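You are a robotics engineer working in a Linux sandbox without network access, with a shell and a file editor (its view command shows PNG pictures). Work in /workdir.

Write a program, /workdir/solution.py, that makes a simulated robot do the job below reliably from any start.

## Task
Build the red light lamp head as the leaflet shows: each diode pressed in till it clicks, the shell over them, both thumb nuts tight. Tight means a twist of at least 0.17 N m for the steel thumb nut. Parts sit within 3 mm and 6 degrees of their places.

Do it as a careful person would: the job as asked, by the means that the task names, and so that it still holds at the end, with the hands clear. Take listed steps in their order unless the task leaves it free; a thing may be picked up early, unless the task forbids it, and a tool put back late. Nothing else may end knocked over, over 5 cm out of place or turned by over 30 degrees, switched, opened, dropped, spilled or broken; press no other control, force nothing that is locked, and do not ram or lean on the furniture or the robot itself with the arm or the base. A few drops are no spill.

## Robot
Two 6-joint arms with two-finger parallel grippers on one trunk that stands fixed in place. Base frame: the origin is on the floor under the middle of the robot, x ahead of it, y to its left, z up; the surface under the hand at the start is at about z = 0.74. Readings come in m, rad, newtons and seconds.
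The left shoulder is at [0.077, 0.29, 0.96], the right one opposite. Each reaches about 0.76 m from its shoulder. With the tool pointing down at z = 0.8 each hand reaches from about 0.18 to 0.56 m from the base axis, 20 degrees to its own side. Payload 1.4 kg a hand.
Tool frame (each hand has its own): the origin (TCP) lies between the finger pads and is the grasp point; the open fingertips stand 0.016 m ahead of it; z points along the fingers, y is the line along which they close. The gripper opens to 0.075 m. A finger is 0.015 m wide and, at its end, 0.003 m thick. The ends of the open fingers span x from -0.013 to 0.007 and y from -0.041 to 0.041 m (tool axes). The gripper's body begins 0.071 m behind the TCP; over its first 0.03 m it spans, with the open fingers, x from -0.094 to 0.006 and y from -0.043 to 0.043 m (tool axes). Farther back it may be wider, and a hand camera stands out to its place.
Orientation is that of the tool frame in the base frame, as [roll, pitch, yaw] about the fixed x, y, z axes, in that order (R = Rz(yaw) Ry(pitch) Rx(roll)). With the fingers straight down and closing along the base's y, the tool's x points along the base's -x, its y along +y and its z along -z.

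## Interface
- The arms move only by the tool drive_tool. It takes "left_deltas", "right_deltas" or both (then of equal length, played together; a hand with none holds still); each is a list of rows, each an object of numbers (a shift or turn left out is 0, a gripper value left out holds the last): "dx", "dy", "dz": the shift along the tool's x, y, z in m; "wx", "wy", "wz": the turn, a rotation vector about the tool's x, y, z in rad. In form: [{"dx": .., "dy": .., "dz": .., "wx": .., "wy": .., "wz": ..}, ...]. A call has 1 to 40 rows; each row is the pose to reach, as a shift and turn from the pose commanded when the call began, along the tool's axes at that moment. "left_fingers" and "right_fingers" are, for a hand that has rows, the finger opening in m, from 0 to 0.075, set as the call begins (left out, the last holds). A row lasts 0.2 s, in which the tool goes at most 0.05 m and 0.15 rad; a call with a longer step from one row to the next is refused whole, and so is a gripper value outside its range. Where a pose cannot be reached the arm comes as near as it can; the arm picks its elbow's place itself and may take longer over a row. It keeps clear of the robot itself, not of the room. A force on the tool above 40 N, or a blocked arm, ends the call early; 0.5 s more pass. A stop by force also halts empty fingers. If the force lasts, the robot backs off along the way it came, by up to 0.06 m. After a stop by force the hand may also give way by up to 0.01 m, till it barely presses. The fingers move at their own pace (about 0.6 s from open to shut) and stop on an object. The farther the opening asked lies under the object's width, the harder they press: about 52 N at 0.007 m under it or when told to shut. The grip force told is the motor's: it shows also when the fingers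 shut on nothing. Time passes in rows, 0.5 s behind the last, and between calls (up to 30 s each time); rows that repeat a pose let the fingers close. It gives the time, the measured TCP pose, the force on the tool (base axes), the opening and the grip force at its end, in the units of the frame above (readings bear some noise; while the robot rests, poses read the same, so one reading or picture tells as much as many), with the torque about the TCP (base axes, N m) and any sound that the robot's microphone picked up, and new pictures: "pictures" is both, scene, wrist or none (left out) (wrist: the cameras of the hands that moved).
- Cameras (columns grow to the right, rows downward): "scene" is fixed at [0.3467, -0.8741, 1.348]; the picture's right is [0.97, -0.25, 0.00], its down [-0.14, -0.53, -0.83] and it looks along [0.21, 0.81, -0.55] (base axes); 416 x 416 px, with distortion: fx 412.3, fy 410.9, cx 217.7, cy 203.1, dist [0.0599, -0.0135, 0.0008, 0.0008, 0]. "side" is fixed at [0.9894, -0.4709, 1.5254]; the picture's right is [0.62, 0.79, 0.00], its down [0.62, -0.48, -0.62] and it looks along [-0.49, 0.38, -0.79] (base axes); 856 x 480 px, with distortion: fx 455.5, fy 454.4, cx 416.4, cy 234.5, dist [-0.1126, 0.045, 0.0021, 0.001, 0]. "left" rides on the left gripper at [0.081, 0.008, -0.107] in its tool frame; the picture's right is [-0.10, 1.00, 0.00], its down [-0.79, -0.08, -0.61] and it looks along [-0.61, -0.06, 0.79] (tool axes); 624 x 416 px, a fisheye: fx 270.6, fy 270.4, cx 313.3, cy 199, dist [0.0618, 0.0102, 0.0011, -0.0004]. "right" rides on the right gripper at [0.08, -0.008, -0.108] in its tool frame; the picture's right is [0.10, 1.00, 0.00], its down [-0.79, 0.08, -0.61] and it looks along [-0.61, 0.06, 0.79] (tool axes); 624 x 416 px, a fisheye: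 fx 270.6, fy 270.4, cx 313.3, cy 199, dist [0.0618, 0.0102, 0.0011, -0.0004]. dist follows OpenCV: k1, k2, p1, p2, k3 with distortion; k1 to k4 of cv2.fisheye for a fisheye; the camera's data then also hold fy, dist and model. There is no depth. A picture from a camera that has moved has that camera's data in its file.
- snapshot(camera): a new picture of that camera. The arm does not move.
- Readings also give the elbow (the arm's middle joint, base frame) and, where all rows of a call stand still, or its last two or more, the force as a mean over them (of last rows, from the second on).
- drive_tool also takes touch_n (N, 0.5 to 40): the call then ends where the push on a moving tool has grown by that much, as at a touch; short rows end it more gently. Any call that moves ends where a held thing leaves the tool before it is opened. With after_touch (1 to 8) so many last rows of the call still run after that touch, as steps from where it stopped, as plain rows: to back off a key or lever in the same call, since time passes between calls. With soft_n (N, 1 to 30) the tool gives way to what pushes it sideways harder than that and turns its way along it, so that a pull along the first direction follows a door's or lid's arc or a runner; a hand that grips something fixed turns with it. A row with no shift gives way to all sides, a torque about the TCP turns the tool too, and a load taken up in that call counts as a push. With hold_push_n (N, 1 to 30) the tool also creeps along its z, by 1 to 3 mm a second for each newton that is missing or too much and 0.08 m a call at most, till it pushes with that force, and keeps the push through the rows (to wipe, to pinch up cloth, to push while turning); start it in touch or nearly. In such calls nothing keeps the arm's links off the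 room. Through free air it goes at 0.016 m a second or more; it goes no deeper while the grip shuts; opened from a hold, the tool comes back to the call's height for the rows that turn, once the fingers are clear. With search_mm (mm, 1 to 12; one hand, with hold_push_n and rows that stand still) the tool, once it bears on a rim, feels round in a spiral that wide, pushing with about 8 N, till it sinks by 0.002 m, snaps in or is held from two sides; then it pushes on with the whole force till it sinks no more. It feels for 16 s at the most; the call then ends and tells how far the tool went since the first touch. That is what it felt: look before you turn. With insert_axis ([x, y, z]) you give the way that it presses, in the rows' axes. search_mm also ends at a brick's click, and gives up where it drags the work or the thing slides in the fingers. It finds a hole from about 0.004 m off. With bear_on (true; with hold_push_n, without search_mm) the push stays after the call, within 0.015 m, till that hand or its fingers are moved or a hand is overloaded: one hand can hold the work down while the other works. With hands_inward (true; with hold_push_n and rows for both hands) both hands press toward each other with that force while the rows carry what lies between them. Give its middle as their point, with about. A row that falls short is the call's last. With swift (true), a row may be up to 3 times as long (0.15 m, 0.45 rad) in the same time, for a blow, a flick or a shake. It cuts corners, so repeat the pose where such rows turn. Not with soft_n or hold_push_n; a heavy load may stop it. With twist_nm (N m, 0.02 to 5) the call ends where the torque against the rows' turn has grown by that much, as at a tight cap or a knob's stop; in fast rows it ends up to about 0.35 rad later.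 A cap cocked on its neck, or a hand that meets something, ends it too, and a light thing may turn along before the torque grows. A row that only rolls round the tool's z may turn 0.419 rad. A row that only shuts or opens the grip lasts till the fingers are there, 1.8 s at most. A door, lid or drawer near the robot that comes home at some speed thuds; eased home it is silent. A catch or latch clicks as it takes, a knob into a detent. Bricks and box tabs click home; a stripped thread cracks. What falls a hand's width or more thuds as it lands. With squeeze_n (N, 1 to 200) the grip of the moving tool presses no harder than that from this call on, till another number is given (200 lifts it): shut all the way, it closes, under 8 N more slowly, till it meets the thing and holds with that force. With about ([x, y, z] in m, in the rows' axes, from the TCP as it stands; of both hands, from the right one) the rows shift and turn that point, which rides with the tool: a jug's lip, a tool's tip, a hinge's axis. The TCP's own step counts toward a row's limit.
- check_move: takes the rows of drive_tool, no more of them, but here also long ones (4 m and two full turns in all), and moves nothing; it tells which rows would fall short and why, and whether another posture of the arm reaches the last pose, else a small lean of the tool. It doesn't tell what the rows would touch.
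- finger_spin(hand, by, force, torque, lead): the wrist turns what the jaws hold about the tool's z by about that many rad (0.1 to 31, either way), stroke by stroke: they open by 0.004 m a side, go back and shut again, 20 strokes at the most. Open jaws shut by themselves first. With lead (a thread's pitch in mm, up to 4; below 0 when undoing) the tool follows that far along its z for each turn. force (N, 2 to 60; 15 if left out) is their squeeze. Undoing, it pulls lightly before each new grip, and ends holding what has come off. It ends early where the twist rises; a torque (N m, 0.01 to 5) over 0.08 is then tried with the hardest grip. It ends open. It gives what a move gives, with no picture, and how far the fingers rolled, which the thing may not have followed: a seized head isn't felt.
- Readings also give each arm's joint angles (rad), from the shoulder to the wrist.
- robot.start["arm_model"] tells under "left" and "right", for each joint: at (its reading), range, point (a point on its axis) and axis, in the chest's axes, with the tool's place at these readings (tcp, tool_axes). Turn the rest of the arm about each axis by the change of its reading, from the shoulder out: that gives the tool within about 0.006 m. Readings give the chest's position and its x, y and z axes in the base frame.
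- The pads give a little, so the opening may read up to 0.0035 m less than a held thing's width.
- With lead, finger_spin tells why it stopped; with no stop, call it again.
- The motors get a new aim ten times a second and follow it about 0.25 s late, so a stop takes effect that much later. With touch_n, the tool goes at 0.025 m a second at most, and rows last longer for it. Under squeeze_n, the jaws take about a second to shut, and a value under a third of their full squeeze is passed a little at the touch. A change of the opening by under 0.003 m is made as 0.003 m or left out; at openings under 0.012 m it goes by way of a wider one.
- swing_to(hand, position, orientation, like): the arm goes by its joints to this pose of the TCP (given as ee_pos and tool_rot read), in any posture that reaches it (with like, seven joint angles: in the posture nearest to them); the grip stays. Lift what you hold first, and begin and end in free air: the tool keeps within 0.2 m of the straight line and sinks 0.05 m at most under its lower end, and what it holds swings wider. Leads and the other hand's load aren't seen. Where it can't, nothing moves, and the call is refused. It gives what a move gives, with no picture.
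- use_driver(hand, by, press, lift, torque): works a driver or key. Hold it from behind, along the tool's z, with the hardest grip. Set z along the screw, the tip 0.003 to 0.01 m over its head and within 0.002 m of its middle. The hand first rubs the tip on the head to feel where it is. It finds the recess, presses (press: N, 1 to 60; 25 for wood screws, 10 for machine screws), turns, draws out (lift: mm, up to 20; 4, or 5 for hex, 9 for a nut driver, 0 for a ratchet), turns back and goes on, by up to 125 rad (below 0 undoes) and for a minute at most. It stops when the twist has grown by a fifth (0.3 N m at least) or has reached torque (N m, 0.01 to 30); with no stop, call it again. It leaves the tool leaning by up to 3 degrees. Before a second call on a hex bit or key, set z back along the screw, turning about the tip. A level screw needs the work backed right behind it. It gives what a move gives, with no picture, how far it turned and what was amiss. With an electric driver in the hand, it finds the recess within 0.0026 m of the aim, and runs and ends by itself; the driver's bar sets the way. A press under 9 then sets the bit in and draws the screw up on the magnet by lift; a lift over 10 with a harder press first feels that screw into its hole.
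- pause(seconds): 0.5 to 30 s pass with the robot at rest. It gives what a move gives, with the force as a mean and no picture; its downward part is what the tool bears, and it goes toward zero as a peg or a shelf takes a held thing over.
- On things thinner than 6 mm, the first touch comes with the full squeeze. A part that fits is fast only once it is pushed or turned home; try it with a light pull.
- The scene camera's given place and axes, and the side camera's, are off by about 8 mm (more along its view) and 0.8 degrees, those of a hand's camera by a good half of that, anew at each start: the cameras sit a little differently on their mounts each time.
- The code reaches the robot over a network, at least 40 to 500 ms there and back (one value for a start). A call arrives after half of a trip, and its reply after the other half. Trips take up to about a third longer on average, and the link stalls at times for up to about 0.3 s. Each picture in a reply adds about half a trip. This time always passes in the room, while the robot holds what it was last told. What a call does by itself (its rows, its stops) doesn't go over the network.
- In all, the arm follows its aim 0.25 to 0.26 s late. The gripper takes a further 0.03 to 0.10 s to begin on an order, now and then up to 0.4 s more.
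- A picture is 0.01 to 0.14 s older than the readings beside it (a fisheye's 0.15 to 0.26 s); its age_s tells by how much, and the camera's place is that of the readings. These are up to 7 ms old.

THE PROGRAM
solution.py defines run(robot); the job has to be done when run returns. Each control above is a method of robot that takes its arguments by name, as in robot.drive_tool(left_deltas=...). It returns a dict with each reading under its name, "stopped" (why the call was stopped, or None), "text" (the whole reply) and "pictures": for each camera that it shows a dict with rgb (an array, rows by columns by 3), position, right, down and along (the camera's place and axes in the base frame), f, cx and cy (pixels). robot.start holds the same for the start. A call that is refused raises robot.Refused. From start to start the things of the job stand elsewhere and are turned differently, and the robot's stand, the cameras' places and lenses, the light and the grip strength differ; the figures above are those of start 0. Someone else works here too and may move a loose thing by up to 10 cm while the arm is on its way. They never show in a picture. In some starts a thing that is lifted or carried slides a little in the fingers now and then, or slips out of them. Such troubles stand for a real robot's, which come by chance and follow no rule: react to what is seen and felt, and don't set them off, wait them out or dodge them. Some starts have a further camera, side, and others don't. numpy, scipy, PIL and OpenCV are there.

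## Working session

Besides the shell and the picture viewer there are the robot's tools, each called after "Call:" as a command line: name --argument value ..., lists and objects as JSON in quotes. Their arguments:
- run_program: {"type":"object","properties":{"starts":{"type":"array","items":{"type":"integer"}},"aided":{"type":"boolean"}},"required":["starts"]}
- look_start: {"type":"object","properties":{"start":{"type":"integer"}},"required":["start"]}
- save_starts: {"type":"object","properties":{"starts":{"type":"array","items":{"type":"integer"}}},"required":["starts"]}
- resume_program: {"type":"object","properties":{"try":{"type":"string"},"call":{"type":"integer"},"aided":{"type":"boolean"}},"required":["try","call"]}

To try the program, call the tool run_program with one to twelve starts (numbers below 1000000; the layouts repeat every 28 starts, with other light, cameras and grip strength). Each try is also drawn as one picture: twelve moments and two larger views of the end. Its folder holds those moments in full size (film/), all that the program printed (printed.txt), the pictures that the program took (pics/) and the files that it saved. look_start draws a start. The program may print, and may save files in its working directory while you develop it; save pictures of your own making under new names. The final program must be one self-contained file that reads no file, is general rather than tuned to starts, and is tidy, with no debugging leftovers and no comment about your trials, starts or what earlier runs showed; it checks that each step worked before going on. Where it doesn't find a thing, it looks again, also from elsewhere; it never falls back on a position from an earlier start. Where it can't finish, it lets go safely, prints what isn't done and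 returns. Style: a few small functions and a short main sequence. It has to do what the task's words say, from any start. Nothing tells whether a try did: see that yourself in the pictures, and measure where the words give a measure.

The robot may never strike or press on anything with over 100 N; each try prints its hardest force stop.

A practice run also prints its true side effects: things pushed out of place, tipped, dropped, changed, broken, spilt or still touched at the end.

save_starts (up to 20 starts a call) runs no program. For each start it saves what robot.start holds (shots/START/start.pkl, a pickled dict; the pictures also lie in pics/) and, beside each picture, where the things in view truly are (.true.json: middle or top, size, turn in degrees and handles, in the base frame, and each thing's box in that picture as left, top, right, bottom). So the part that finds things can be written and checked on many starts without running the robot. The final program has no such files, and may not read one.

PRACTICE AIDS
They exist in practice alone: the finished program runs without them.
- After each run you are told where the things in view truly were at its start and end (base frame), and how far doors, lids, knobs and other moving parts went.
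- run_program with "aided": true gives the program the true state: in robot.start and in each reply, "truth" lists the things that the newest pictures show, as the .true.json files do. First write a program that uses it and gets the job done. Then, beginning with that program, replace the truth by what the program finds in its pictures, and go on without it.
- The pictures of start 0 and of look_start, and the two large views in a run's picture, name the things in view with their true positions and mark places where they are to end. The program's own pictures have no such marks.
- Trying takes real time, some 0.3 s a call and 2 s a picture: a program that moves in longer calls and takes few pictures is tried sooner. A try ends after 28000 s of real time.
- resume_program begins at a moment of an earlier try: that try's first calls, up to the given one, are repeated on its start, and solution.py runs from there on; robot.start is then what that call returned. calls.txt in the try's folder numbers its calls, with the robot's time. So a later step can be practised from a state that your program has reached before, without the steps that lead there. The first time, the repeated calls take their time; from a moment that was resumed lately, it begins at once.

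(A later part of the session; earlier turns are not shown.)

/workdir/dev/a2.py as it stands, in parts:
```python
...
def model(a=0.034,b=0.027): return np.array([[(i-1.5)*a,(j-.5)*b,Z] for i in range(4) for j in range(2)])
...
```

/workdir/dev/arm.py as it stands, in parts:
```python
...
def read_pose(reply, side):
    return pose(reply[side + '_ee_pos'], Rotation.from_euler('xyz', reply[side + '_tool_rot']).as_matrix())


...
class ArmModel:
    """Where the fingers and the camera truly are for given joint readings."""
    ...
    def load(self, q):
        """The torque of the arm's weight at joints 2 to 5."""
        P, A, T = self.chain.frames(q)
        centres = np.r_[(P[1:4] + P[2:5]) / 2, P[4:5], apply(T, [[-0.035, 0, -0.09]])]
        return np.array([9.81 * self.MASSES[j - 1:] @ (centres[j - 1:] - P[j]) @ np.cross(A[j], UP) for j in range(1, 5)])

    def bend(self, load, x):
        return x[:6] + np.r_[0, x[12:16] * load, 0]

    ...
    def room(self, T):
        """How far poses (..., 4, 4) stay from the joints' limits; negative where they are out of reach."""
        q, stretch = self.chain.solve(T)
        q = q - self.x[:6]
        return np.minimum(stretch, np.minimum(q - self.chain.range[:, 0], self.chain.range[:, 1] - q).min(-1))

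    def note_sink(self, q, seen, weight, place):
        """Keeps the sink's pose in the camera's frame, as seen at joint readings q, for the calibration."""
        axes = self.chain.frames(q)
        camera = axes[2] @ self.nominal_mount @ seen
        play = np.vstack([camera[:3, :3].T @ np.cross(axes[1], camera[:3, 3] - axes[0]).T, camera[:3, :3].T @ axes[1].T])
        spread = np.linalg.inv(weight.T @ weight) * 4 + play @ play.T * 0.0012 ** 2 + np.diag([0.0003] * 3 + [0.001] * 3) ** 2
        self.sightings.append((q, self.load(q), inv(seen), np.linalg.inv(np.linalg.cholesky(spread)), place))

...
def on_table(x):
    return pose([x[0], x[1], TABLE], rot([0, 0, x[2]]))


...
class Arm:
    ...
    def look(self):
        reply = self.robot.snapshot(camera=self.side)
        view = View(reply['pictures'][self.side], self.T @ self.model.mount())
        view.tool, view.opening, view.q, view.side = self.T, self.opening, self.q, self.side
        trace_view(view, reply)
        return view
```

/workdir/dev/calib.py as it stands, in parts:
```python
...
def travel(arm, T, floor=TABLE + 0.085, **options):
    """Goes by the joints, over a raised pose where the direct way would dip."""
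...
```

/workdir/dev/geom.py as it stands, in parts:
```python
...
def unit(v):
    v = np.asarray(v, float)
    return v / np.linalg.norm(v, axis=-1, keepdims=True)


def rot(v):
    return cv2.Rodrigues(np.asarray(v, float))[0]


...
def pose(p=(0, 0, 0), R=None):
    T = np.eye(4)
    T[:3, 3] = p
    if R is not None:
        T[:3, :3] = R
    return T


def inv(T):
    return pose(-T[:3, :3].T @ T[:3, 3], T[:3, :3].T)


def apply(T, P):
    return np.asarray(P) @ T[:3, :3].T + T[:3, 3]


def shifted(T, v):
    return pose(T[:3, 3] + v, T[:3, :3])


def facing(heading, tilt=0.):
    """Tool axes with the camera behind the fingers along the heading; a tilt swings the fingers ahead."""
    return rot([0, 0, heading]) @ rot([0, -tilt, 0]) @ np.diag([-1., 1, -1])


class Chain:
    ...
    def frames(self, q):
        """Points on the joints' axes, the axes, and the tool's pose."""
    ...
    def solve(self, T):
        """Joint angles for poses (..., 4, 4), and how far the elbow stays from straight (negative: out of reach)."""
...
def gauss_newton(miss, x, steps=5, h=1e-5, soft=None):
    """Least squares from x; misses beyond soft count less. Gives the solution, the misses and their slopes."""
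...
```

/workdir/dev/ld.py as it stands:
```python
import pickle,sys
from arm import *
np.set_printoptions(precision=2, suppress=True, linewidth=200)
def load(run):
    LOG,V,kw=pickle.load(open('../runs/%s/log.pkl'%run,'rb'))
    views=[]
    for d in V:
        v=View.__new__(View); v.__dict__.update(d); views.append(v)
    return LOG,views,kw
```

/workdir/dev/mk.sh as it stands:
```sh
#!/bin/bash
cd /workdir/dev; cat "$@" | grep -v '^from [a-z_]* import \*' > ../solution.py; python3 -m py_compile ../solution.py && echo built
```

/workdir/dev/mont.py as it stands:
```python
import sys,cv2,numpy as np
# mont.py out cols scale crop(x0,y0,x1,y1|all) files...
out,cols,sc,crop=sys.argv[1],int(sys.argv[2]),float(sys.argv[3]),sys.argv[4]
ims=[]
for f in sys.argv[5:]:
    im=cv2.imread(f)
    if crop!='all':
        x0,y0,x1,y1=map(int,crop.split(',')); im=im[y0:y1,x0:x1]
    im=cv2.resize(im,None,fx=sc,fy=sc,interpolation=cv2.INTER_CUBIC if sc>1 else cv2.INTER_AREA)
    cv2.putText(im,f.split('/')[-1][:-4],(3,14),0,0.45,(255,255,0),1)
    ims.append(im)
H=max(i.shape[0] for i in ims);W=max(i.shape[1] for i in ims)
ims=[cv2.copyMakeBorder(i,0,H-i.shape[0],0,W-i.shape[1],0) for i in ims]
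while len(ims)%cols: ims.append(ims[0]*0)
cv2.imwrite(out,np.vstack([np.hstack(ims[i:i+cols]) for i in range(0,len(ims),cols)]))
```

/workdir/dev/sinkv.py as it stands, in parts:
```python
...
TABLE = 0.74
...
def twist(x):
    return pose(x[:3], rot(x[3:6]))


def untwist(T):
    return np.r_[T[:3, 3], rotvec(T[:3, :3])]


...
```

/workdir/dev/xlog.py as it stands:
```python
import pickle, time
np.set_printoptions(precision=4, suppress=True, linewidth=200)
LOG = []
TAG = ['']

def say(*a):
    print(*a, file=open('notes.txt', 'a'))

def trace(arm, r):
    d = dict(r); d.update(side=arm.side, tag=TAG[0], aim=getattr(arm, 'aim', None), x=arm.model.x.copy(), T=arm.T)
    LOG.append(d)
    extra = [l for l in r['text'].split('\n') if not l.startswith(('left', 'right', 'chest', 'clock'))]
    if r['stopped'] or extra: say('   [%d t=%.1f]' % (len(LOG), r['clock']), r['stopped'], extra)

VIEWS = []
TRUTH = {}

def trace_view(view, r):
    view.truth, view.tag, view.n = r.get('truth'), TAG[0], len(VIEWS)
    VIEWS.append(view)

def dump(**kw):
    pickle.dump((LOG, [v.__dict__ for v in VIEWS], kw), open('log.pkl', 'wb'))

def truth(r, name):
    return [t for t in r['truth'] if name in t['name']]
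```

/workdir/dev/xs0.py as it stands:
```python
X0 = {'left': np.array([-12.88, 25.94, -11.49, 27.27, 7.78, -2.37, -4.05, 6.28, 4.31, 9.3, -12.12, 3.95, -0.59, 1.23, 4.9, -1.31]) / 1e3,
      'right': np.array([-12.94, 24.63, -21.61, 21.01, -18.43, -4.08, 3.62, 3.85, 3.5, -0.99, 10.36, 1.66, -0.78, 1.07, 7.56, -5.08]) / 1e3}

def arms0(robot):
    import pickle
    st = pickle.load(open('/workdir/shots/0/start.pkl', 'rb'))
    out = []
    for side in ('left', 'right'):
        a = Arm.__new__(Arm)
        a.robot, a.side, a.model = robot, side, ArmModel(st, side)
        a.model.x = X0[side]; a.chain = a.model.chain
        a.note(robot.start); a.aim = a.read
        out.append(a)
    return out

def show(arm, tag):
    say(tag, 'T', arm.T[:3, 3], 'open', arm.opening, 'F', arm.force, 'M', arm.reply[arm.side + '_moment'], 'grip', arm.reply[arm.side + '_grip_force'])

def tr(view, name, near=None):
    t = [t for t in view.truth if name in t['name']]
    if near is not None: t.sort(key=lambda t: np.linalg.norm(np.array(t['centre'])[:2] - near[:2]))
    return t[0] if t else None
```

View /workdir/v/m.png

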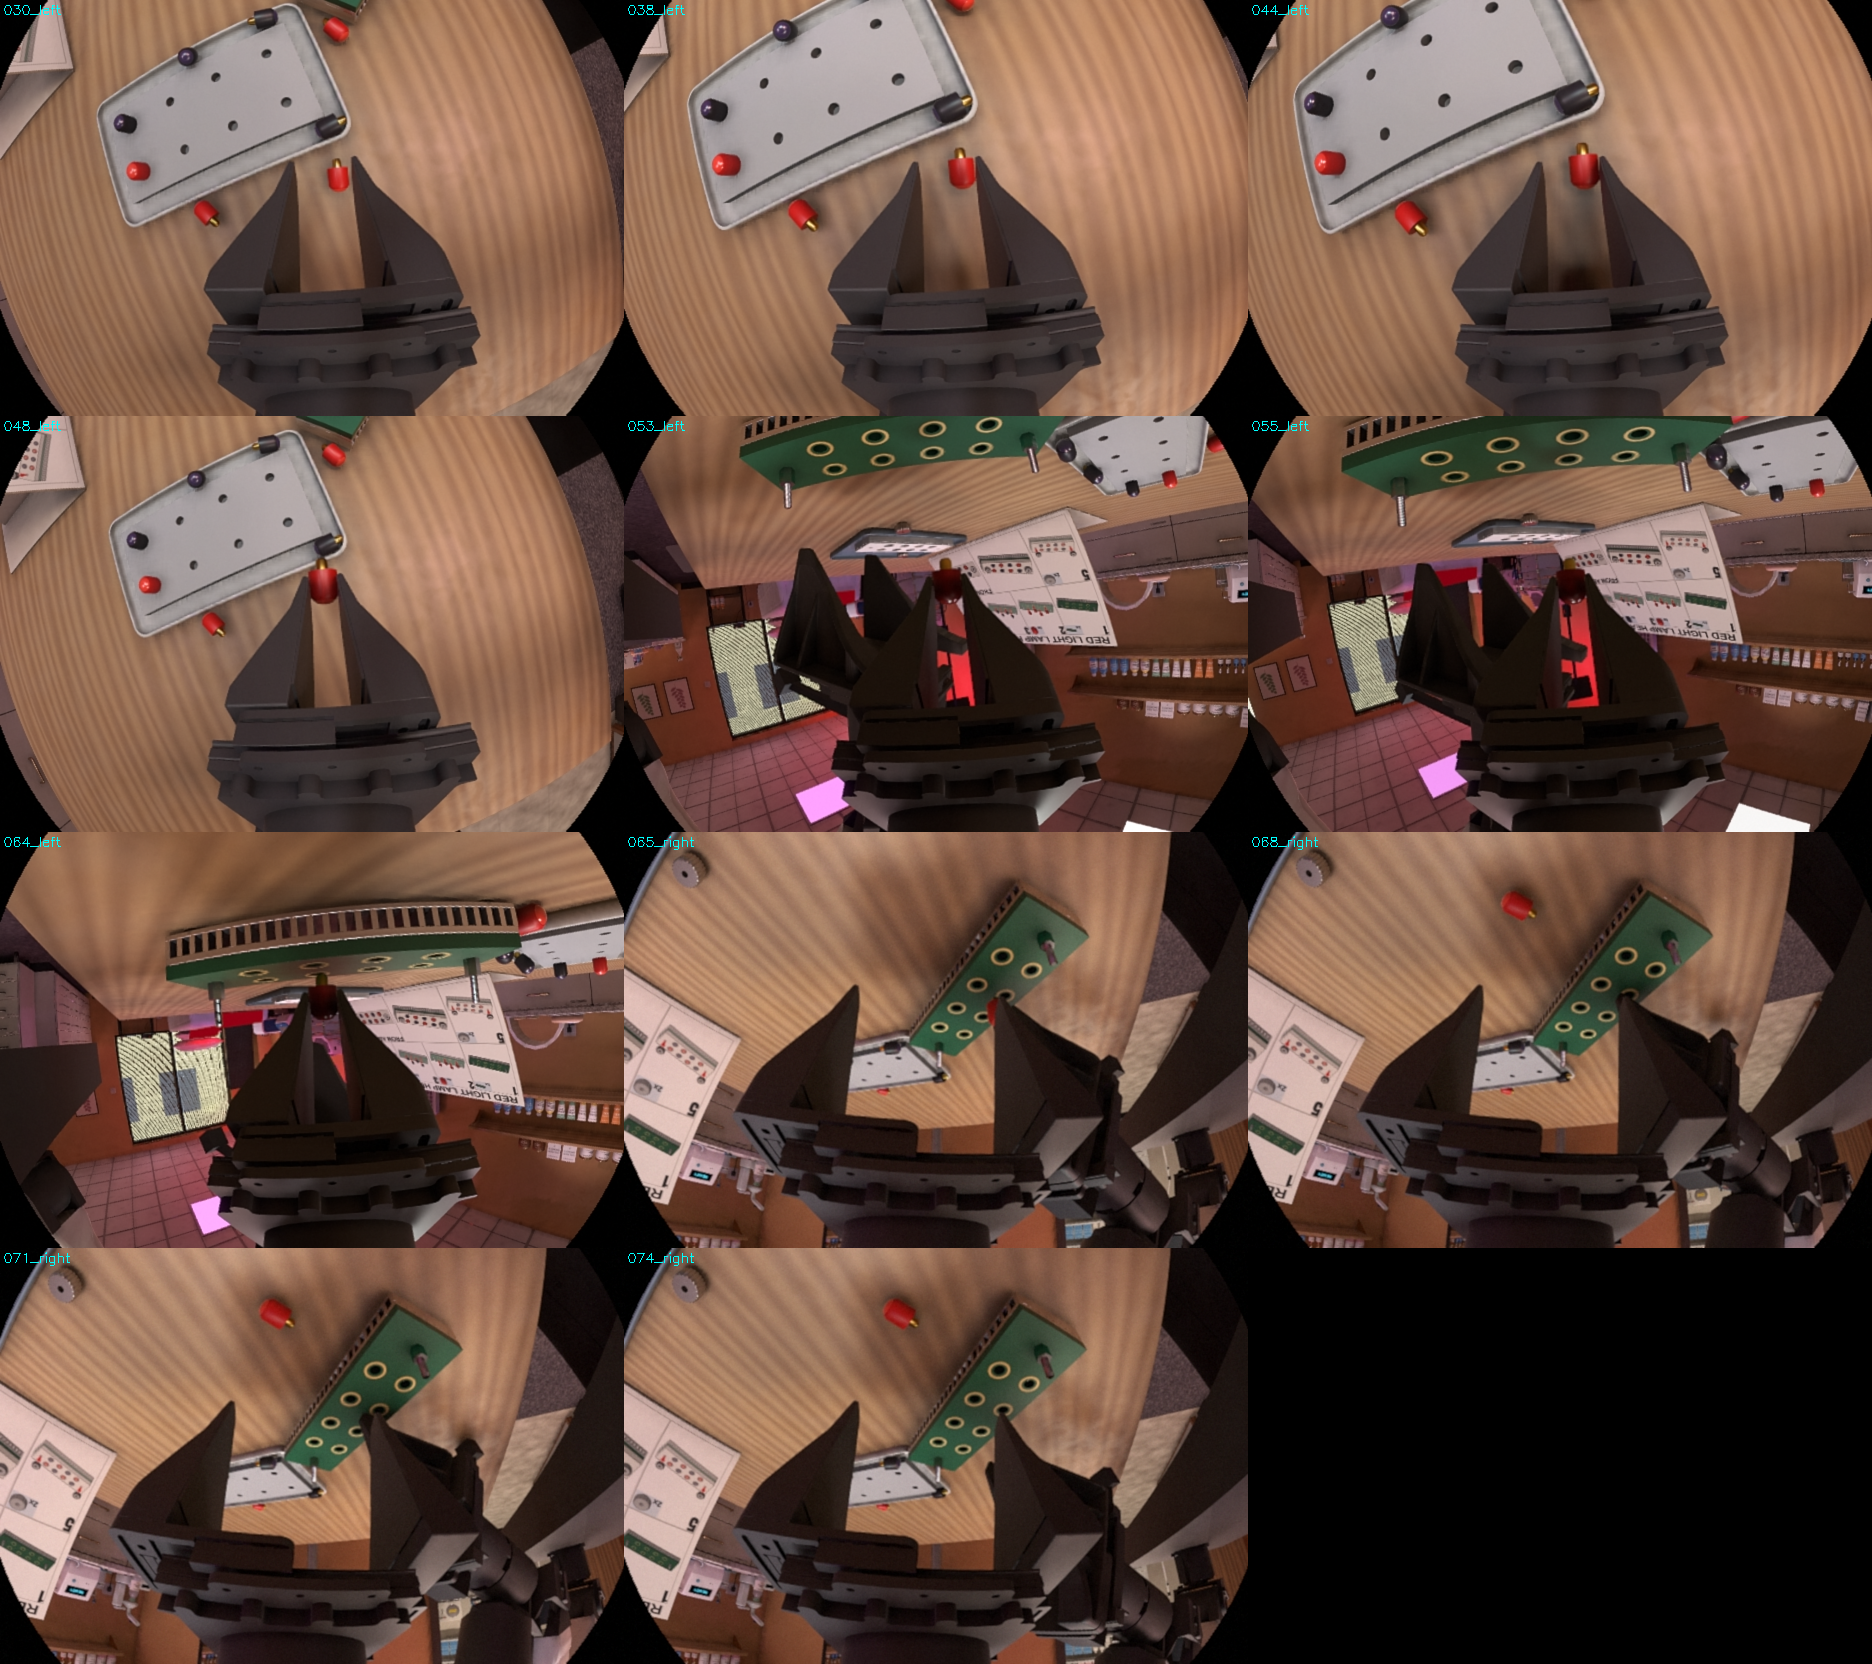

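```bash
cd /workdir/dev && cat a7.py | head -50; python3 - <<'E'
import pickle
c=pickle.load(open('cal.pkl','rb'))
print(type(c), list(c)[:10] if isinstance(c,dict) else len(c))
E
```

```text
import pickle
from arm import *
np.set_printoptions(precision=2, suppress=True, linewidth=170)
def outline(w,sh):
    t0,t1,x0,sl,bulge=sh
    out=[]
    for s in(-1,1):
        def seg(a,b,n):
            a,b=np.array(a)*1e-3,np.array(b)*1e-3; P=a+np.linspace(0.15,0.85,n)[:,None]*(b-a); 
            for p in P:
                p=p+[0,w/2,0]; out.append((p*[1,s,1],unit(b-a)*[1,s,1],s))
        seg([6.5,t1,-8],[6.5,t0,16],8)
        seg([6.5,t0*.8,16],[6.5,t0*.2,16],2)
        seg([6.5,0,16],[x0,0,16],5)
        seg([x0,0,16],[x0-20*sl,bulge,-4],6)
    return [np.array(a) for a in zip(*out)]
def measure(v,g,M,w,sh,reach):
    P,tan,s=outline(w,sh); uv=v.lens(apply(inv(M),P)); n=unit(v.lens(apply(inv(M),P+tan*1e-4))-uv)@[[0,1],[-1,0]]*s[:,None]
    off=np.arange(-reach,reach+.01,0.25); y=v.sample(uv[:,None]+off[:,None]*n[:,None],g)
    y=cv2.GaussianBlur(y,(0,1),2); k,b=peak(y[:,2:]-y[:,:-2])
    return uv+n*(off[0]+(k+1)*.25)[:,None],n,b
def coarse(v,g,M,w,sh):
    P,tan,s=outline(w,sh); best=(-1e9,0)
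    gs=cv2.GaussianBlur(g,(0,0),1)
    for dz in np.arange(-.012,.0121,.003):
        Mz=M@pose([0,0,dz]); uv=v.lens(apply(inv(Mz),P)); n=unit(v.lens(apply(inv(Mz),P+tan*1e-4))-uv)@[[0,1],[-1,0]]*s[:,None]
        d=np.stack(np.meshgrid(np.arange(-22,23),np.arange(-22,23)),-1).reshape(-1,1,2)
        sc=(v.sample(uv+d+n*1.5,gs)-v.sample(uv+d-n*1.2,gs)).sum(1); k=sc.argmax()
        if sc[k]>best[0]: best=(sc[k],np.r_[-d[k,0]*0.148/v.f,dz])
    return best[1]
obs=[];sh=np.array([2,5.5,-6,0.93,0.])
for s in range(28):
    st=pickle.load(open(f'../shots/{s}/start.pkl','rb'))
    for side in('left','right'):
        v=View(st['pictures'][side]); M=inv(read_pose(st,side))@v.T; g=v.rgb.astype(np.float32).mean(-1); w=st[side+'_opening']
        obs.append([v,g,M,w,coarse(v,g,M,w,sh),(s,side)])
for it,reach in enumerate([3,2.5,2,2]):
    ms=[measure(v,g,M@pose(x),w,sh,reach) for v,g,M,w,x,_ in obs]
    def miss(k,x,sh):
        v,g,M,w,_,_=obs[k]; uv,n,b=ms[k]; return np.sum((v.lens(apply(inv(M@pose(x)),outline(w,sh)[0]))-uv)*n,1)*np.clip(b/8,0,1)
    for rep in range(3):
        for k in range(len(obs)): obs[k][4]=gauss_newton(lambda x:miss(k,x,sh),obs[k][4],3,soft=0.4)[0]
        # shape with the places eliminated
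        A=[];B=[]
        for k in range(len(obs)):
            z,r,J=gauss_newton(lambda z:miss(k,z[:3],z[3:]),np.r_[obs[k][4],sh],1,soft=0.4); r=miss(k,obs[k][4],sh); r=r/np.sqrt(1+(r/.4)**2)
            Q=np.eye(len(r))-J[:,:3]@np.linalg.pinv(J[:,:3]); A.append(Q@J[:,3:]); B.append(Q@r)
        sh=sh-np.linalg.lstsq(np.vstack(A),np.concatenate(B),rcond=None)[0]
    X=np.array([o[2][:3,:3]@o[4] for o in obs])*1e3
    print(sh,'med abs',np.median([abs(miss(k,obs[k][4],sh)) for k in range(len(obs))]),'mean',X[::2].mean(0),X[1::2].mean(0),'sd',X.std(0))
<class 'dict'> [2, 7, 19, 3]
```

```bash
cd /workdir/dev && grep -n "" ../runs/011_start0/calls.txt | sed -n 20,45p; cat > x8.py <<'E'
def run(robot):
    L, R = arms0(robot)
    rng = np.random.default_rng(1)
    poses = []
    while len(poses) < 70:
        T = pose(rng.uniform([0.25, -0.12, 0.86], [0.6, 0.32, 0.9]), facing(rng.uniform(-2.6, 2.2), rng.uniform(-0.6, 0.9)) @ rot([rng.uniform(-0.3, 0.3), 0, 0]))
        if L.model.room(T) > 0.08: poses.append(T)
    out = []
    for k in range(len(poses)):
        d = [np.linalg.norm(L.chain.solve(T)[0] - L.q) for T in poses]
        T = poses.pop(int(np.argsort(d)[min(2, len(d) - 1)]))
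        travel(L, T)
        v = L.look()
    dump()
E
./mk.sh geom.py cam.py sinkv.py arm.py calib.py xlog.py xs0.py x8.py
```

```text
20:20 27.6 s drive_tool
21:21 27.9 s snapshot
22:22 31.7 s drive_tool
23:23 35.4 s drive_tool
24:24 35.6 s snapshot
25:25 37.3 s drive_tool
26:26 38.2 s drive_tool
27:27 39.1 s drive_tool
28:28 40.0 s drive_tool
29:29 41.0 s drive_tool
30:30 41.9 s drive_tool
31:31 42.1 s snapshot
32:32 43.8 s drive_tool
33:33 44.7 s drive_tool
34:34 45.6 s drive_tool
35:35 46.6 s drive_tool
36:36 46.8 s snapshot
37:37 49.0 s drive_tool
38:38 51.1 s drive_tool
39:39 51.4 s snapshot
40:40 54.8 s drive_tool
41:41 60.4 s drive_tool
42:42 60.6 s snapshot
43:43 62.2 s drive_tool
44:44 62.4 s snapshot
45:45 64.0 s drive_tool
built
```

Call:
resume_program --try "011_start0" --call 39 --aided true

```text
start 0: the program ran to its end; ended at 273 s after 140 calls; force stops 0; side effects: none; picture: runs/012_start0/film.png
truly, at the start (base frame, m): lamp heat sink middle [0.477, -0.133, 0.767], turned 15.0 degrees; lamp shell middle [0.55, -0.342, 0.751], turned 0.0 degrees; red diode middle [0.416, 0.026, 0.748], turned -159.0 degrees; black diode middle [0.539, -0.003, 0.756], turned 38.0 degrees; black diode middle [0.451, 0.103, 0.752], turned -85.0 degrees; red diode middle [0.46, 0.14, 0.748], turned 74.0 degrees; red diode middle [0.571, 0.13, 0.748], turned -66.0 degrees; black diode middle [0.468, -0.004, 0.756], turned -147.0 degrees; black diode middle [0.614, 0.027, 0.759], turned -90.0 degrees; red diode middle [0.614, 0.073, 0.759], turned -90.0 degrees; steel thumb nut middle [0.587, -0.412, 0.751], turned 17.0 degrees; steel thumb nut middle [0.485, -0.262, 0.747], turned -152.0 degrees; diode tray middle [0.545, 0.05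, 0.746], turned -90.0 degrees; shell tray middle [0.55, -0.37, 0.746], turned -90.0 degrees
truly, at the end (base frame, m): lamp heat sink middle [0.343, -0.059, 0.767], turned 40.0 degrees; lamp shell middle [0.55, -0.342, 0.751], turned 0.0 degrees; red diode middle [0.416, 0.026, 0.748], turned -159.0 degrees; black diode middle [0.539, -0.003, 0.756], turned 38.0 degrees; black diode middle [0.451, 0.103, 0.752], turned -85.0 degrees; red diode middle [0.391, 0.111, 0.748], turned -88.0 degrees; red diode middle [0.571, 0.13, 0.748], turned -66.0 degrees; black diode middle [0.468, -0.004, 0.756], turned -147.0 degrees; black diode middle [0.614, 0.027, 0.759], turned -90.0 degrees; red diode middle [0.614, 0.073, 0.759], turned -90.0 degrees; steel thumb nut middle [0.587, -0.412, 0.751], turned 17.0 degrees; steel thumb nut middle [0.485, -0.262, 0.747], turned -152.0 degrees; diode tray middle [0.545, 0.05, 0.746], turned -90.0 degrees; shell tray middle [0.55, -0.37, 0.746], turned -90.0 degrees
```

```bash
cd /workdir/dev && cat > a11.py <<'E'
from ld import *
LOG,V,kw=load('012_start0')
st=pickle.load(open('../shots/0/start.pkl','rb'))
m=ArmModel(st,'left'); ch=m.chain
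D=[]
qs=[ch.solve(read_pose(d,'left'))[0] for d in LOG if d['side']=='left']
for v in V:
    t=[t for t in v.truth if t['name']=='red diode' and t['centre'][2]>0.79]
    if t:
        k=[i for i,q in enumerate(qs) if np.allclose(q,v.q,atol=1e-6)][0]
        D.append((v.q,np.array(t[0]['centre']),np.sign(qs[k]-qs[k-1]),m.load(v.q)))
print(len(D))
Q=np.array([d[0] for d in D]);P=np.array([d[1] for d in D]);SG=np.array([d[2] for d in D]);LD=np.array([d[3] for d in D])
print('load range',LD.min(0),LD.max(0))
FR=[ch.frames(q) for q in Q]
def J(k,p):
    Pn,A,T=FR[k]; w=apply(T,p); return np.cross(A,w-Pn).T
p0=np.array([0.003,0,0.017])
base=np.array([apply(f[2],p0) for f in FR]); E=(P-base)
JJ=np.array([J(k,p0) for k in range(len(D))])
cols={}
cols['hand']=np.array([f[2][:3,:3] for f in FR])
cols['off']=JJ[:,:,:5]
cols['grav']=JJ[:,:,1:5]*LD[:,None,:]
cols['gsign']=JJ[:,:,3:5]*np.tanh(LD[:,None,2:]/0.05)
cols['dir']=JJ*SG[:,None,:]
cols['gain']=JJ*(Q-Q.mean(0))[:,None,:]
cols['sin']=np.concatenate([JJ*np.sin(Q)[:,None,:],JJ*np.cos(Q)[:,None,:]],2)
cols['links']=np.array([np.stack([unit(f[0][2]-f[0][1]),unit(f[0][3]-f[0][2]),unit(f[0][4]-f[0][3])],1) for f in FR])
cols['base']=np.tile(np.eye(3),(len(D),1,1))
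cols['basetilt']=np.array([np.stack([np.cross(e,b-ch.base) for e in np.eye(3)[:2]],1) for b in base])
def fit(names):
    A=np.concatenate([cols[n] for n in names],2).reshape(-1,sum(cols[n].shape[2] for n in names))
    x=np.linalg.lstsq(A,E.ravel(),rcond=1e-7)[0]; r=(E.ravel()-A@x).reshape(-1,3)
    print(names,'rms',r.std(0)*1e3, x*1e3); return r
fit(['hand']);fit(['hand','off']);r=fit(['hand','off','grav'])
for n in cols:
    if n not in('hand','off','grav'): fit(['hand','off','grav',n])
E
python3 a11.py
```

```text
6
load range [ 6.91  4.45 -0.22 -0.2 ] [9.71 5.17 0.39 0.28]
['hand'] rms [2.02 4.01 1.99] [-6.49  8.97  7.2 ]
['hand', 'off'] rms [1.75 1.77 0.85] [-27.39   2.94   6.83 -14.9   47.95 -44.12 113.39 -91.04]
['hand', 'off', 'grav'] rms [1.2  1.38 1.06] [ -26.02   -3.87    8.6    -8.3   -22.46 -266.16   29.51  -47.75   -1.23   66.6   -67.1    32.35]
['hand', 'off', 'grav', 'gsign'] rms [1.32 1.21 0.9 ] [ -30.48   -4.79    4.15   -4.99   14.8  -211.49   49.87  -53.58   -2.63   52.68  -89.63  -87.44    7.97   12.82]
['hand', 'off', 'grav', 'dir'] rms [0. 0. 0.] [   36.96   -20.47   -43.94    33.89  -815.81 -1869.75 -1187.84   340.13    20.7    595.34  -638.95  -410.31    -5.82    -5.86    58.13    74.21    37.19    26.98]
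['hand', 'off', 'grav', 'gain'] rms [0. 0. 0.] [   13.44   -15.25    16.99   -31.2   -743.7    918.03   261.91   139.81   102.29  -233.48   210.77 -2711.      -1.83  -953.15  -200.56  -218.92 -1451.09  -972.75]
['hand', 'off', 'grav', 'sin'] rms [0. 0. 0.] [ -24.42  -13.3     9.06   78.39  -87.79  126.72  286.   -117.31   23.77  -74.25  -58.69  -62.82  -56.56 -357.3   176.77 -227.98  104.91   -1.62  -73.15  115.06  157.35  155.52   51.76  -70.14]
['hand', 'off', 'grav', 'links'] rms [0.37 0.8  0.16] [ -21.01   -7.4    -5.83  -23.95 -180.09  253.09   79.93  -40.91   20.28  -38.49  -88.23 -142.03  -41.04   41.41  -45.48]
['hand', 'off', 'grav', 'base'] rms [0.27 0.52 0.28] [-11.49  -1.01  -2.6    9.75 -22.3    9.51 110.68  -4.44   3.15  -7.83   1.93 -83.94  12.49   0.47 -17.52]
['hand', 'off', 'grav', 'basetilt'] rms [1.11 0.7  0.47] [ -17.82   -4.14   12.88   -9.56  -33.14 -372.58  -67.29  -34.78   -4.    105.44 -109.56   92.64   -3.66  -53.58]
```

```bash
cd /workdir/dev && cat ../runs/012_start0/notes.txt | cut -c1-250 | head; cat > a12.py <<'E'
from ld import *
LOG,V,kw=load('012_start0')
for d in LOG[:14]:
    if d['side']=='left': print(d['clock'],d['left_opening'],d['left_grip_force'],d['T'][:3,3],d['stopped'])
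for v in V[:8]:
    t=[t for t in v.truth if t['name']=='red diode' and t['centre'][2]>0.79]
    if t: print(apply(inv(v.tool),np.array(t[0]['centre']))*1e3, t[0]['tilt'])
E
python3 a12.py; cd ..; python3 dev/mont.py v/m.png 4 3 260,120,400,240 $(ls runs/012_start0/pics/*left.png | grep -v 000_ | head -8)
```

```text
   [1 t=51.4] None ['taken']
   [2 t=51.4] None ['taken']
   [9 t=69.7] stopped in row 9 (left hand): the held thing left the tool; the commanded pose is now the measured one ['heard: thud', 'stopped in row 9 (left hand): the held thing left the tool; the commanded pose is now the measured one']
51.4 0.0147 30.2 [0.46 0.15 0.84] None
54.9 0.0147 30.0 [ 0.26 -0.04  0.89] None
56.9 0.0147 30.4 [ 0.27 -0.04  0.87] None
59.0 0.0147 30.3 [ 0.32 -0.01  0.88] None
61.1 0.0147 30.5 [0.28 0.05 0.87] None
63.9 0.0147 30.2 [0.39 0.18 0.88] None
66.8 0.0147 30.2 [0.31 0.24 0.87] None
69.7 0.0 22.0 [0.31 0.08 0.88] stopped in row 9 (left hand): the held thing left the tool; the commanded pose is now the measured one
72.6 0.0 22.2 [0.3  0.09 0.87] None
75.4 0.0 22.2 [0.42 0.23 0.89] None
77.5 0.0 21.5 [0.4  0.26 0.88] None
80.3 0.0 21.9 [0.35 0.3  0.87] None
83.2 0.0 22.1 [0.28 0.3  0.88] None
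[-2.98  1.27 18.28] 75
[-3.49  2.39 20.17] 51
[-2.41  0.58 19.59] 46
[-6.29  1.91 20.27] 39
[-6.37 -3.29 19.76] 26
[-5.1  -5.85 16.64] 57
```

View /workdir/v/m.png

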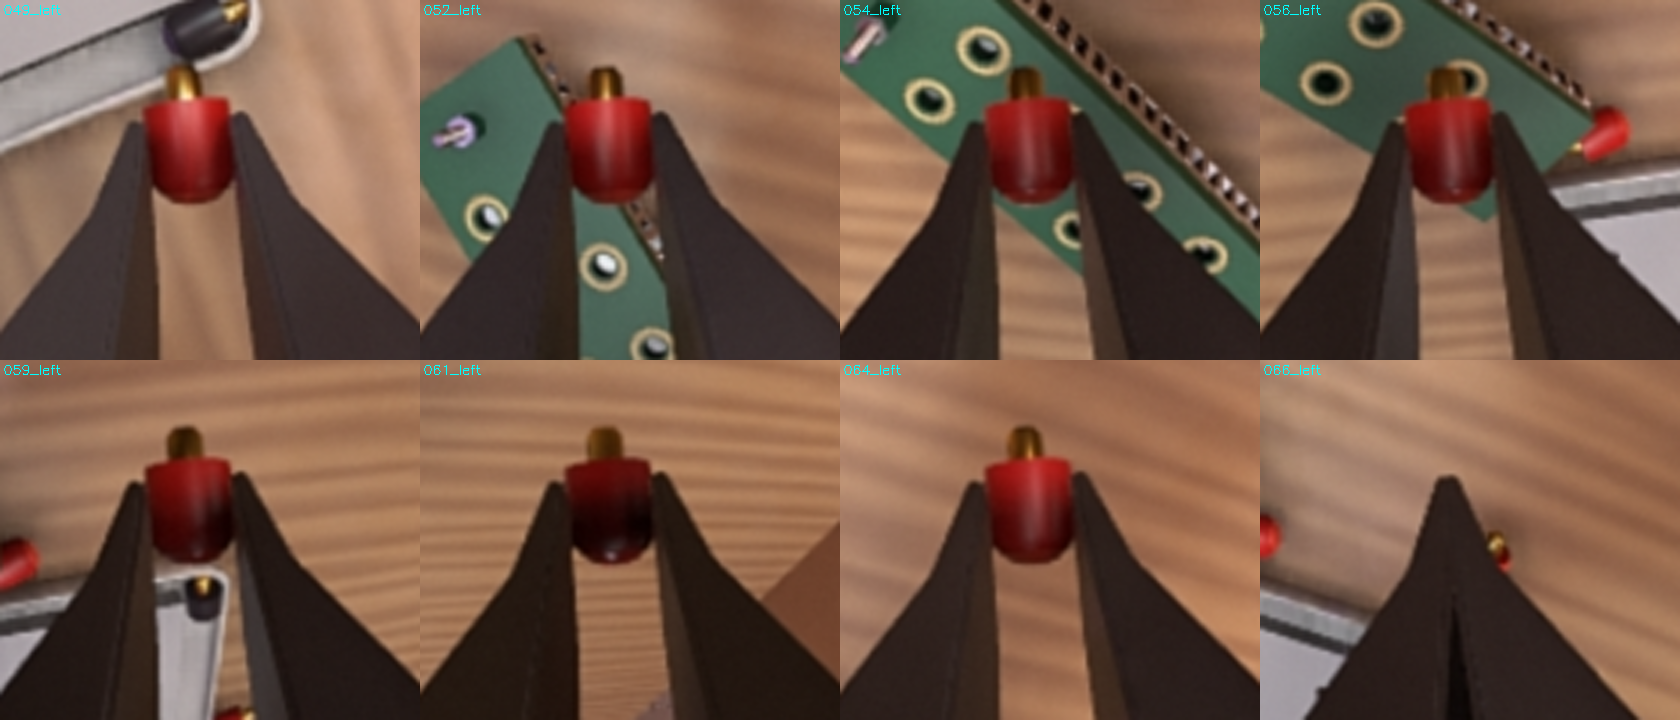

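```bash
cd /workdir/dev && cat > a13.py <<'E'
from ld import *
import os
sets=[]
for s in (2,7,19,3):
    L=pickle.load(open('../runs/005_start%d/log.pkl'%s,'rb'))
    if s==2: print(type(L),len(L), type(L[0]), (L[0].keys() if isinstance(L[0],dict) else None))
c=pickle.load(open('cal.pkl','rb')); print(type(c[2]), len(c[2]), c[2][0] if isinstance(c[2],(list,tuple)) else c[2].keys())
E
python3 a13.py | cut -c1-1500; cat a4.py
```

```text
<class 'list'> 58 <class 'dict'> dict_keys(['stopped', 'text', 'clock', 'left_ee_pos', 'left_tool_rot', 'left_ft_force', 'left_moment', 'left_opening', 'left_grip_force', 'left_joint angles', 'left_elbow', 'right_ee_pos', 'right_tool_rot', 'right_ft_force', 'right_moment', 'right_opening', 'right_grip_force', 'right_joint angles', 'right_elbow', 'chest position', 'chest axes', 'truth', 'pictures', 'arm_model', 'tag'])
<class 'tuple'> 3 [[-0.99 -0.14  0.    0.47]
 [ 0.14 -0.99  0.   -0.05]
 [ 0.    0.    1.    0.74]
 [ 0.    0.    0.    1.  ]]
import pickle,sys,time
from sinkv import *
np.set_printoptions(precision=2, suppress=True, linewidth=160)
out={}
for s in [2,7,19,3]:
    LOG=pickle.load(open(f'../runs/005_start{s}/log.pkl','rb'))
    t=[t for t in LOG[0]['truth'] if 'sink' in t['name']][0]
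    S=pose(t['centre'][:2]+[TABLE],rot([0,0,rad(t['yaw'])]))
    rows=[];t0=time.time();ims=[]
    for r in LOG:
        if r['tag']!='cal': continue
        side=r['side']; v=View(r['pictures'][side]); o=track_sink(v,S)
        im=v.rgb[...,::-1].copy()
        if o is not None:
            m,f=v.debug
            for p,e in zip(m[1],f): cv2.circle(im,tuple(np.round(p).astype(int).tolist()),1,(0,255,255) if abs(e)<3 else (255,0,255),-1)
            T=pose(r[side+'_ee_pos'],Rotation.from_euler('xyz',r[side+'_tool_rot']).as_matrix())
            rows.append(dict(side=side,q=np.delete(r[side+'_joint angles'],2),T=T,cam=v.T,C=inv(v.T)@o[0],W=o[1],rms=np.median(abs(f)),n=len(f),rings=(m[3]<.2).sum()//2,cmd=r['cmd']))
        ims.append(im)
    print(s,len(rows),'of',len(ims),'time',(time.time()-t0)/len(ims),'rms',np.median([r['rms'] for r in rows]),'rings',[int(r['rings']) for r in rows])
    out[s]=(S,{k:v for k,v in LOG[0].items() if k!='pictures'},rows)
    if s==7:
        ims=[i[0:280,100:520] for i in ims[::4][:12]]
        cv2.imwrite('../v/a.png',np.vstack([np.hstack(ims[i:i+4]) for i in (0,4,8)]))
pickle.dump(out,open('cal.pkl','wb'))
```

```bash
cd /workdir/dev && cat > a13.py <<'E'
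from ld import *
c=pickle.load(open('cal.pkl','rb'))
data=[]
for s in (2,7,19,3):
    S,st,rows=c[s]
    st=pickle.load(open('../shots/%d/start.pkl'%s,'rb'))
    for side in('left','right'):
        m=ArmModel(st,side); ch=m.chain; D=[]; prev=None
        for r in rows:
            if r['side']!=side: continue
            q=ch.solve(r['T'])[0]
            m.note_sink(q,r['C'],r['W'],0)
            D.append(np.sign(q-(prev if prev is not None else q))); prev=q
        data.append((s,side,m,S,np.array(D)))
def fk(ch,q,links,base):
    P,A,T=ch.frames(q)
    d=links[0]*unit(P[2]-P[1])+links[1]*unit(P[3]-P[2])+links[2]*unit(P[4]-P[3])
    T=shifted(T,d)
    return pose(ch.base)@twist(base)@pose(-ch.base)@T
groups=dict(links=(3,.003),base=(3,.01),basetilt=(2,.02),gsign=(2,.01),dirn=(6,.005),gain=(6,.02),sin=(12,.02),scale=(1,0.01))
def fit(names,verbose=True):
    tot=[];X=[]
    for s,side,m,S,SG in data:
        sizes=[groups[n][0] for n in names]; spread=np.concatenate([np.zeros(0)]+[[groups[n][1]]*groups[n][0] for n in names])
        qm=np.mean([a[0] for a in m.sightings],0)
        def miss(y):
            x=y[:16]; e={n:np.zeros(groups[n][0]) for n in groups}; k=19
            for n,z in zip(names,sizes): e[n]=y[k:k+z]; k+=z
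            mount=m.mount(x); rows=[]; Sx=S@on_table(y[16:19])@pose([0,0,-TABLE])
            for (q,load,unseen,W,_),sg in zip(m.sightings,SG):
                qq=q+m.bend(load,x)+e['dirn']*sg+e['gain']*(q-qm)+e['sin'][:6]*np.sin(q)+e['sin'][6:]*np.cos(q)
                qq[3:5]+=e['gsign']*np.tanh(load[2:]/0.03)
                u=unseen.copy(); u[:3,3]*=1+e['scale'][0]
                rows.append(W@untwist(u@inv(fk(m.chain,qq,e['links'],np.r_[e['base'],e['basetilt'],0])@mount)@Sx))
            return np.concatenate(rows+[(x-m.GUESS)/m.SPREAD,y[16:19]/[.0003,.0003,.005],y[19:]/spread])
        y,left,J=gauss_newton(miss,np.r_[m.GUESS,np.zeros(3+len(spread))],3,soft=3)
        tot.append((9*np.log1p(left**2/9)).sum());X.append(np.r_[y[12:16],y[19:]])
    print(names,np.array(tot).round(0),round(sum(tot)))
    if verbose: print(np.array(X)*1e3)
if __name__=='__main__':
    fit([])
    for n in groups: fit([n],n!='sin')
E
time python3 a13.py
```

```text
[] [113. 114. 163. 110. 110. 176. 116. 317.] 1220
[[  1.59   1.33   3.55  25.75]
 [ -0.44   1.5    7.62   7.16]
 [  1.92   1.67   3.97  33.  ]
 [ -0.38   1.82   8.84   4.79]
 [  1.08   2.4    6.64  26.07]
 [ -0.18   2.45   9.74   2.1 ]
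 [ -0.04   2.41   6.43  10.45]
 [ -1.54   2.28  12.71 -21.88]]
['links'] [ 71.  98. 118.  98.  77. 168. 115. 258.] 1002
[[ 0.63  0.71  7.28 13.05 -2.53 -3.36  1.97]
 [ 0.54  2.1   6.73 11.62  0.54  2.83 -1.24]
 [ 0.99  0.8   7.09 16.39 -2.98 -3.31  1.81]
 [ 0.4   2.26  8.33  8.85  0.73  2.29 -0.45]
 [ 0.63  1.75  8.5  15.18 -2.05 -2.03  1.27]
 [ 0.26  2.54  7.65  7.14  1.06  1.72 -1.63]
 [ 0.25  2.59  7.72  7.53 -0.26  0.38  1.7 ]
 [ 0.11  2.68  7.78  2.73 -0.5   5.64 -7.57]]
['base'] [ 52.  78.  84.  75.  72. 147. 109. 216.] 833
[[  0.49   1.23   6.75  11.83 -10.71  -1.59  -1.36]
 [  0.87   1.7    6.8   11.3    7.51  -1.4   -4.58]
 [  0.75   1.16   6.51  13.95 -12.14  -3.16  -2.88]
 [  0.82   1.88   7.87  10.1    6.88  -0.11  -4.62]
 [  0.47   1.72   7.95  14.13  -3.69   2.78  -1.51]
 [  0.81   2.37   6.75   6.79   6.73   1.24  -4.85]
 [  0.58   1.66   5.65   6.77   2.28   0.34  -6.88]
 [  0.35   2.39   9.97  -3.58  15.15  -5.51  -5.39]]
['basetilt'] [103. 106. 150.  97. 105. 151. 101. 270.] 1082
[[  1.66   1.35   4.29  15.74  17.23   9.31]
 [ -0.61   1.67   6.72  16.77   9.33 -14.48]
 [  2.17   1.8    4.64  21.53  19.87  12.47]
 [ -0.53   1.9    8.06  16.44  11.55 -17.25]
 [  1.2    2.39   7.01  19.17  13.3    9.7 ]
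 [ -0.25   2.54   8.17  16.34  12.54 -21.98]
 [ -0.03   2.45   6.85  17.    -0.32 -13.4 ]
 [ -1.9    2.77   9.79   4.04  17.03 -49.09]]
['gsign'] [108. 110. 162. 107. 108. 175. 115. 306.] 1192
[[  1.66   1.34   4.24  16.95  -0.46   2.39]
 [ -0.38   1.14   6.85   1.77   1.27   1.44]
 [  1.87   1.83   4.96  33.06  -0.67  -0.31]
 [ -0.39   1.44   7.48   3.73   1.26   0.29]
 [  1.08   2.42   6.58  19.6    0.24   1.63]
 [ -0.22   2.42   9.56   5.82   2.55  -1.02]
 [  0.02   2.27   6.22   7.56   1.05   0.97]
 [ -1.55   1.57   9.2  -11.62   3.55  -1.4 ]]
['dirn'] [108.  75. 133.  69. 103. 162. 104. 285.] 1040
[[  1.68   1.26   2.92  24.56  -1.05  -0.14  -0.    -0.28  -1.08   0.55]
 [ -0.34   1.62   7.81   9.44  -2.26  -0.39   0.42  -0.02  -1.26  -0.47]
 [  1.67   1.8    3.23  35.76  -1.89   0.13  -0.58  -0.24  -0.33   0.29]
 [ -0.41   2.07   9.67   6.3   -2.35  -0.43   0.18  -0.02  -0.97  -0.72]
 [  1.12   2.31   6.45  25.01  -0.73  -0.61  -0.12   0.5   -0.33   0.35]
 [  0.25   1.86   8.35   3.12  -0.73  -1.02   0.33  -0.73   0.45  -0.73]
 [ -0.     2.28   6.22   9.01  -1.49  -0.39   0.36   0.8   -0.64   0.56]
 [ -1.35   2.    12.89 -18.57  -2.63  -0.78   0.42   0.29  -2.63   0.06]]
['gain'] [ 88.  98. 128.  95.  89. 162. 113. 248.] 1021
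[[ -0.21   0.53   6.34  16.35   4.22   0.95 -10.61  -1.48  -2.1    1.67]
 [  0.42   2.06   8.18  11.02  -8.84  -1.05   7.73   7.07   0.84  -0.27]
 [ -0.13   1.63   8.37  13.81   7.93   7.45  -7.82   4.62  -7.09   0.36]
 [  0.52   2.13   8.29  11.96  -8.72  -3.53   4.85   3.04   2.23  -0.29]
 [  0.14   1.58   7.79  13.96   2.75  -4.41 -11.39  -4.53  -5.41   1.41]
 [  0.67   2.3    8.42  11.98  -8.21  -8.15   3.74   8.17   9.58  -0.44]
 [  0.01   2.57   8.43  11.97  -0.1   -1.02   1.04   6.4    3.32   0.8 ]
 [  0.89   2.51  10.64  10.41 -19.45  -9.92  16.62  16.47  21.55   0.94]]
['sin'] [ 84.  89. 124.  84.  89. 155.  99. 217.] 941
['scale'] [113. 110. 163. 105. 109. 166. 116. 303.] 1184
[[  1.57   1.43   3.7   25.68  -1.15]
 [ -0.37   1.13   7.34   7.22   4.68]
 [  1.91   1.76   4.06  33.23  -0.79]
 [ -0.33   1.4    8.7    4.63   5.9 ]
 [  1.18   2.09   6.36  26.59   4.26]
 [ -0.27   1.98   8.81   2.92   9.53]
 [ -0.     2.17   6.03  10.06   2.5 ]
 [ -1.44   1.6   11.52 -21.21  11.11]]
real	0m22.390s
user	0m22.513s
sys	0m0.052s
```

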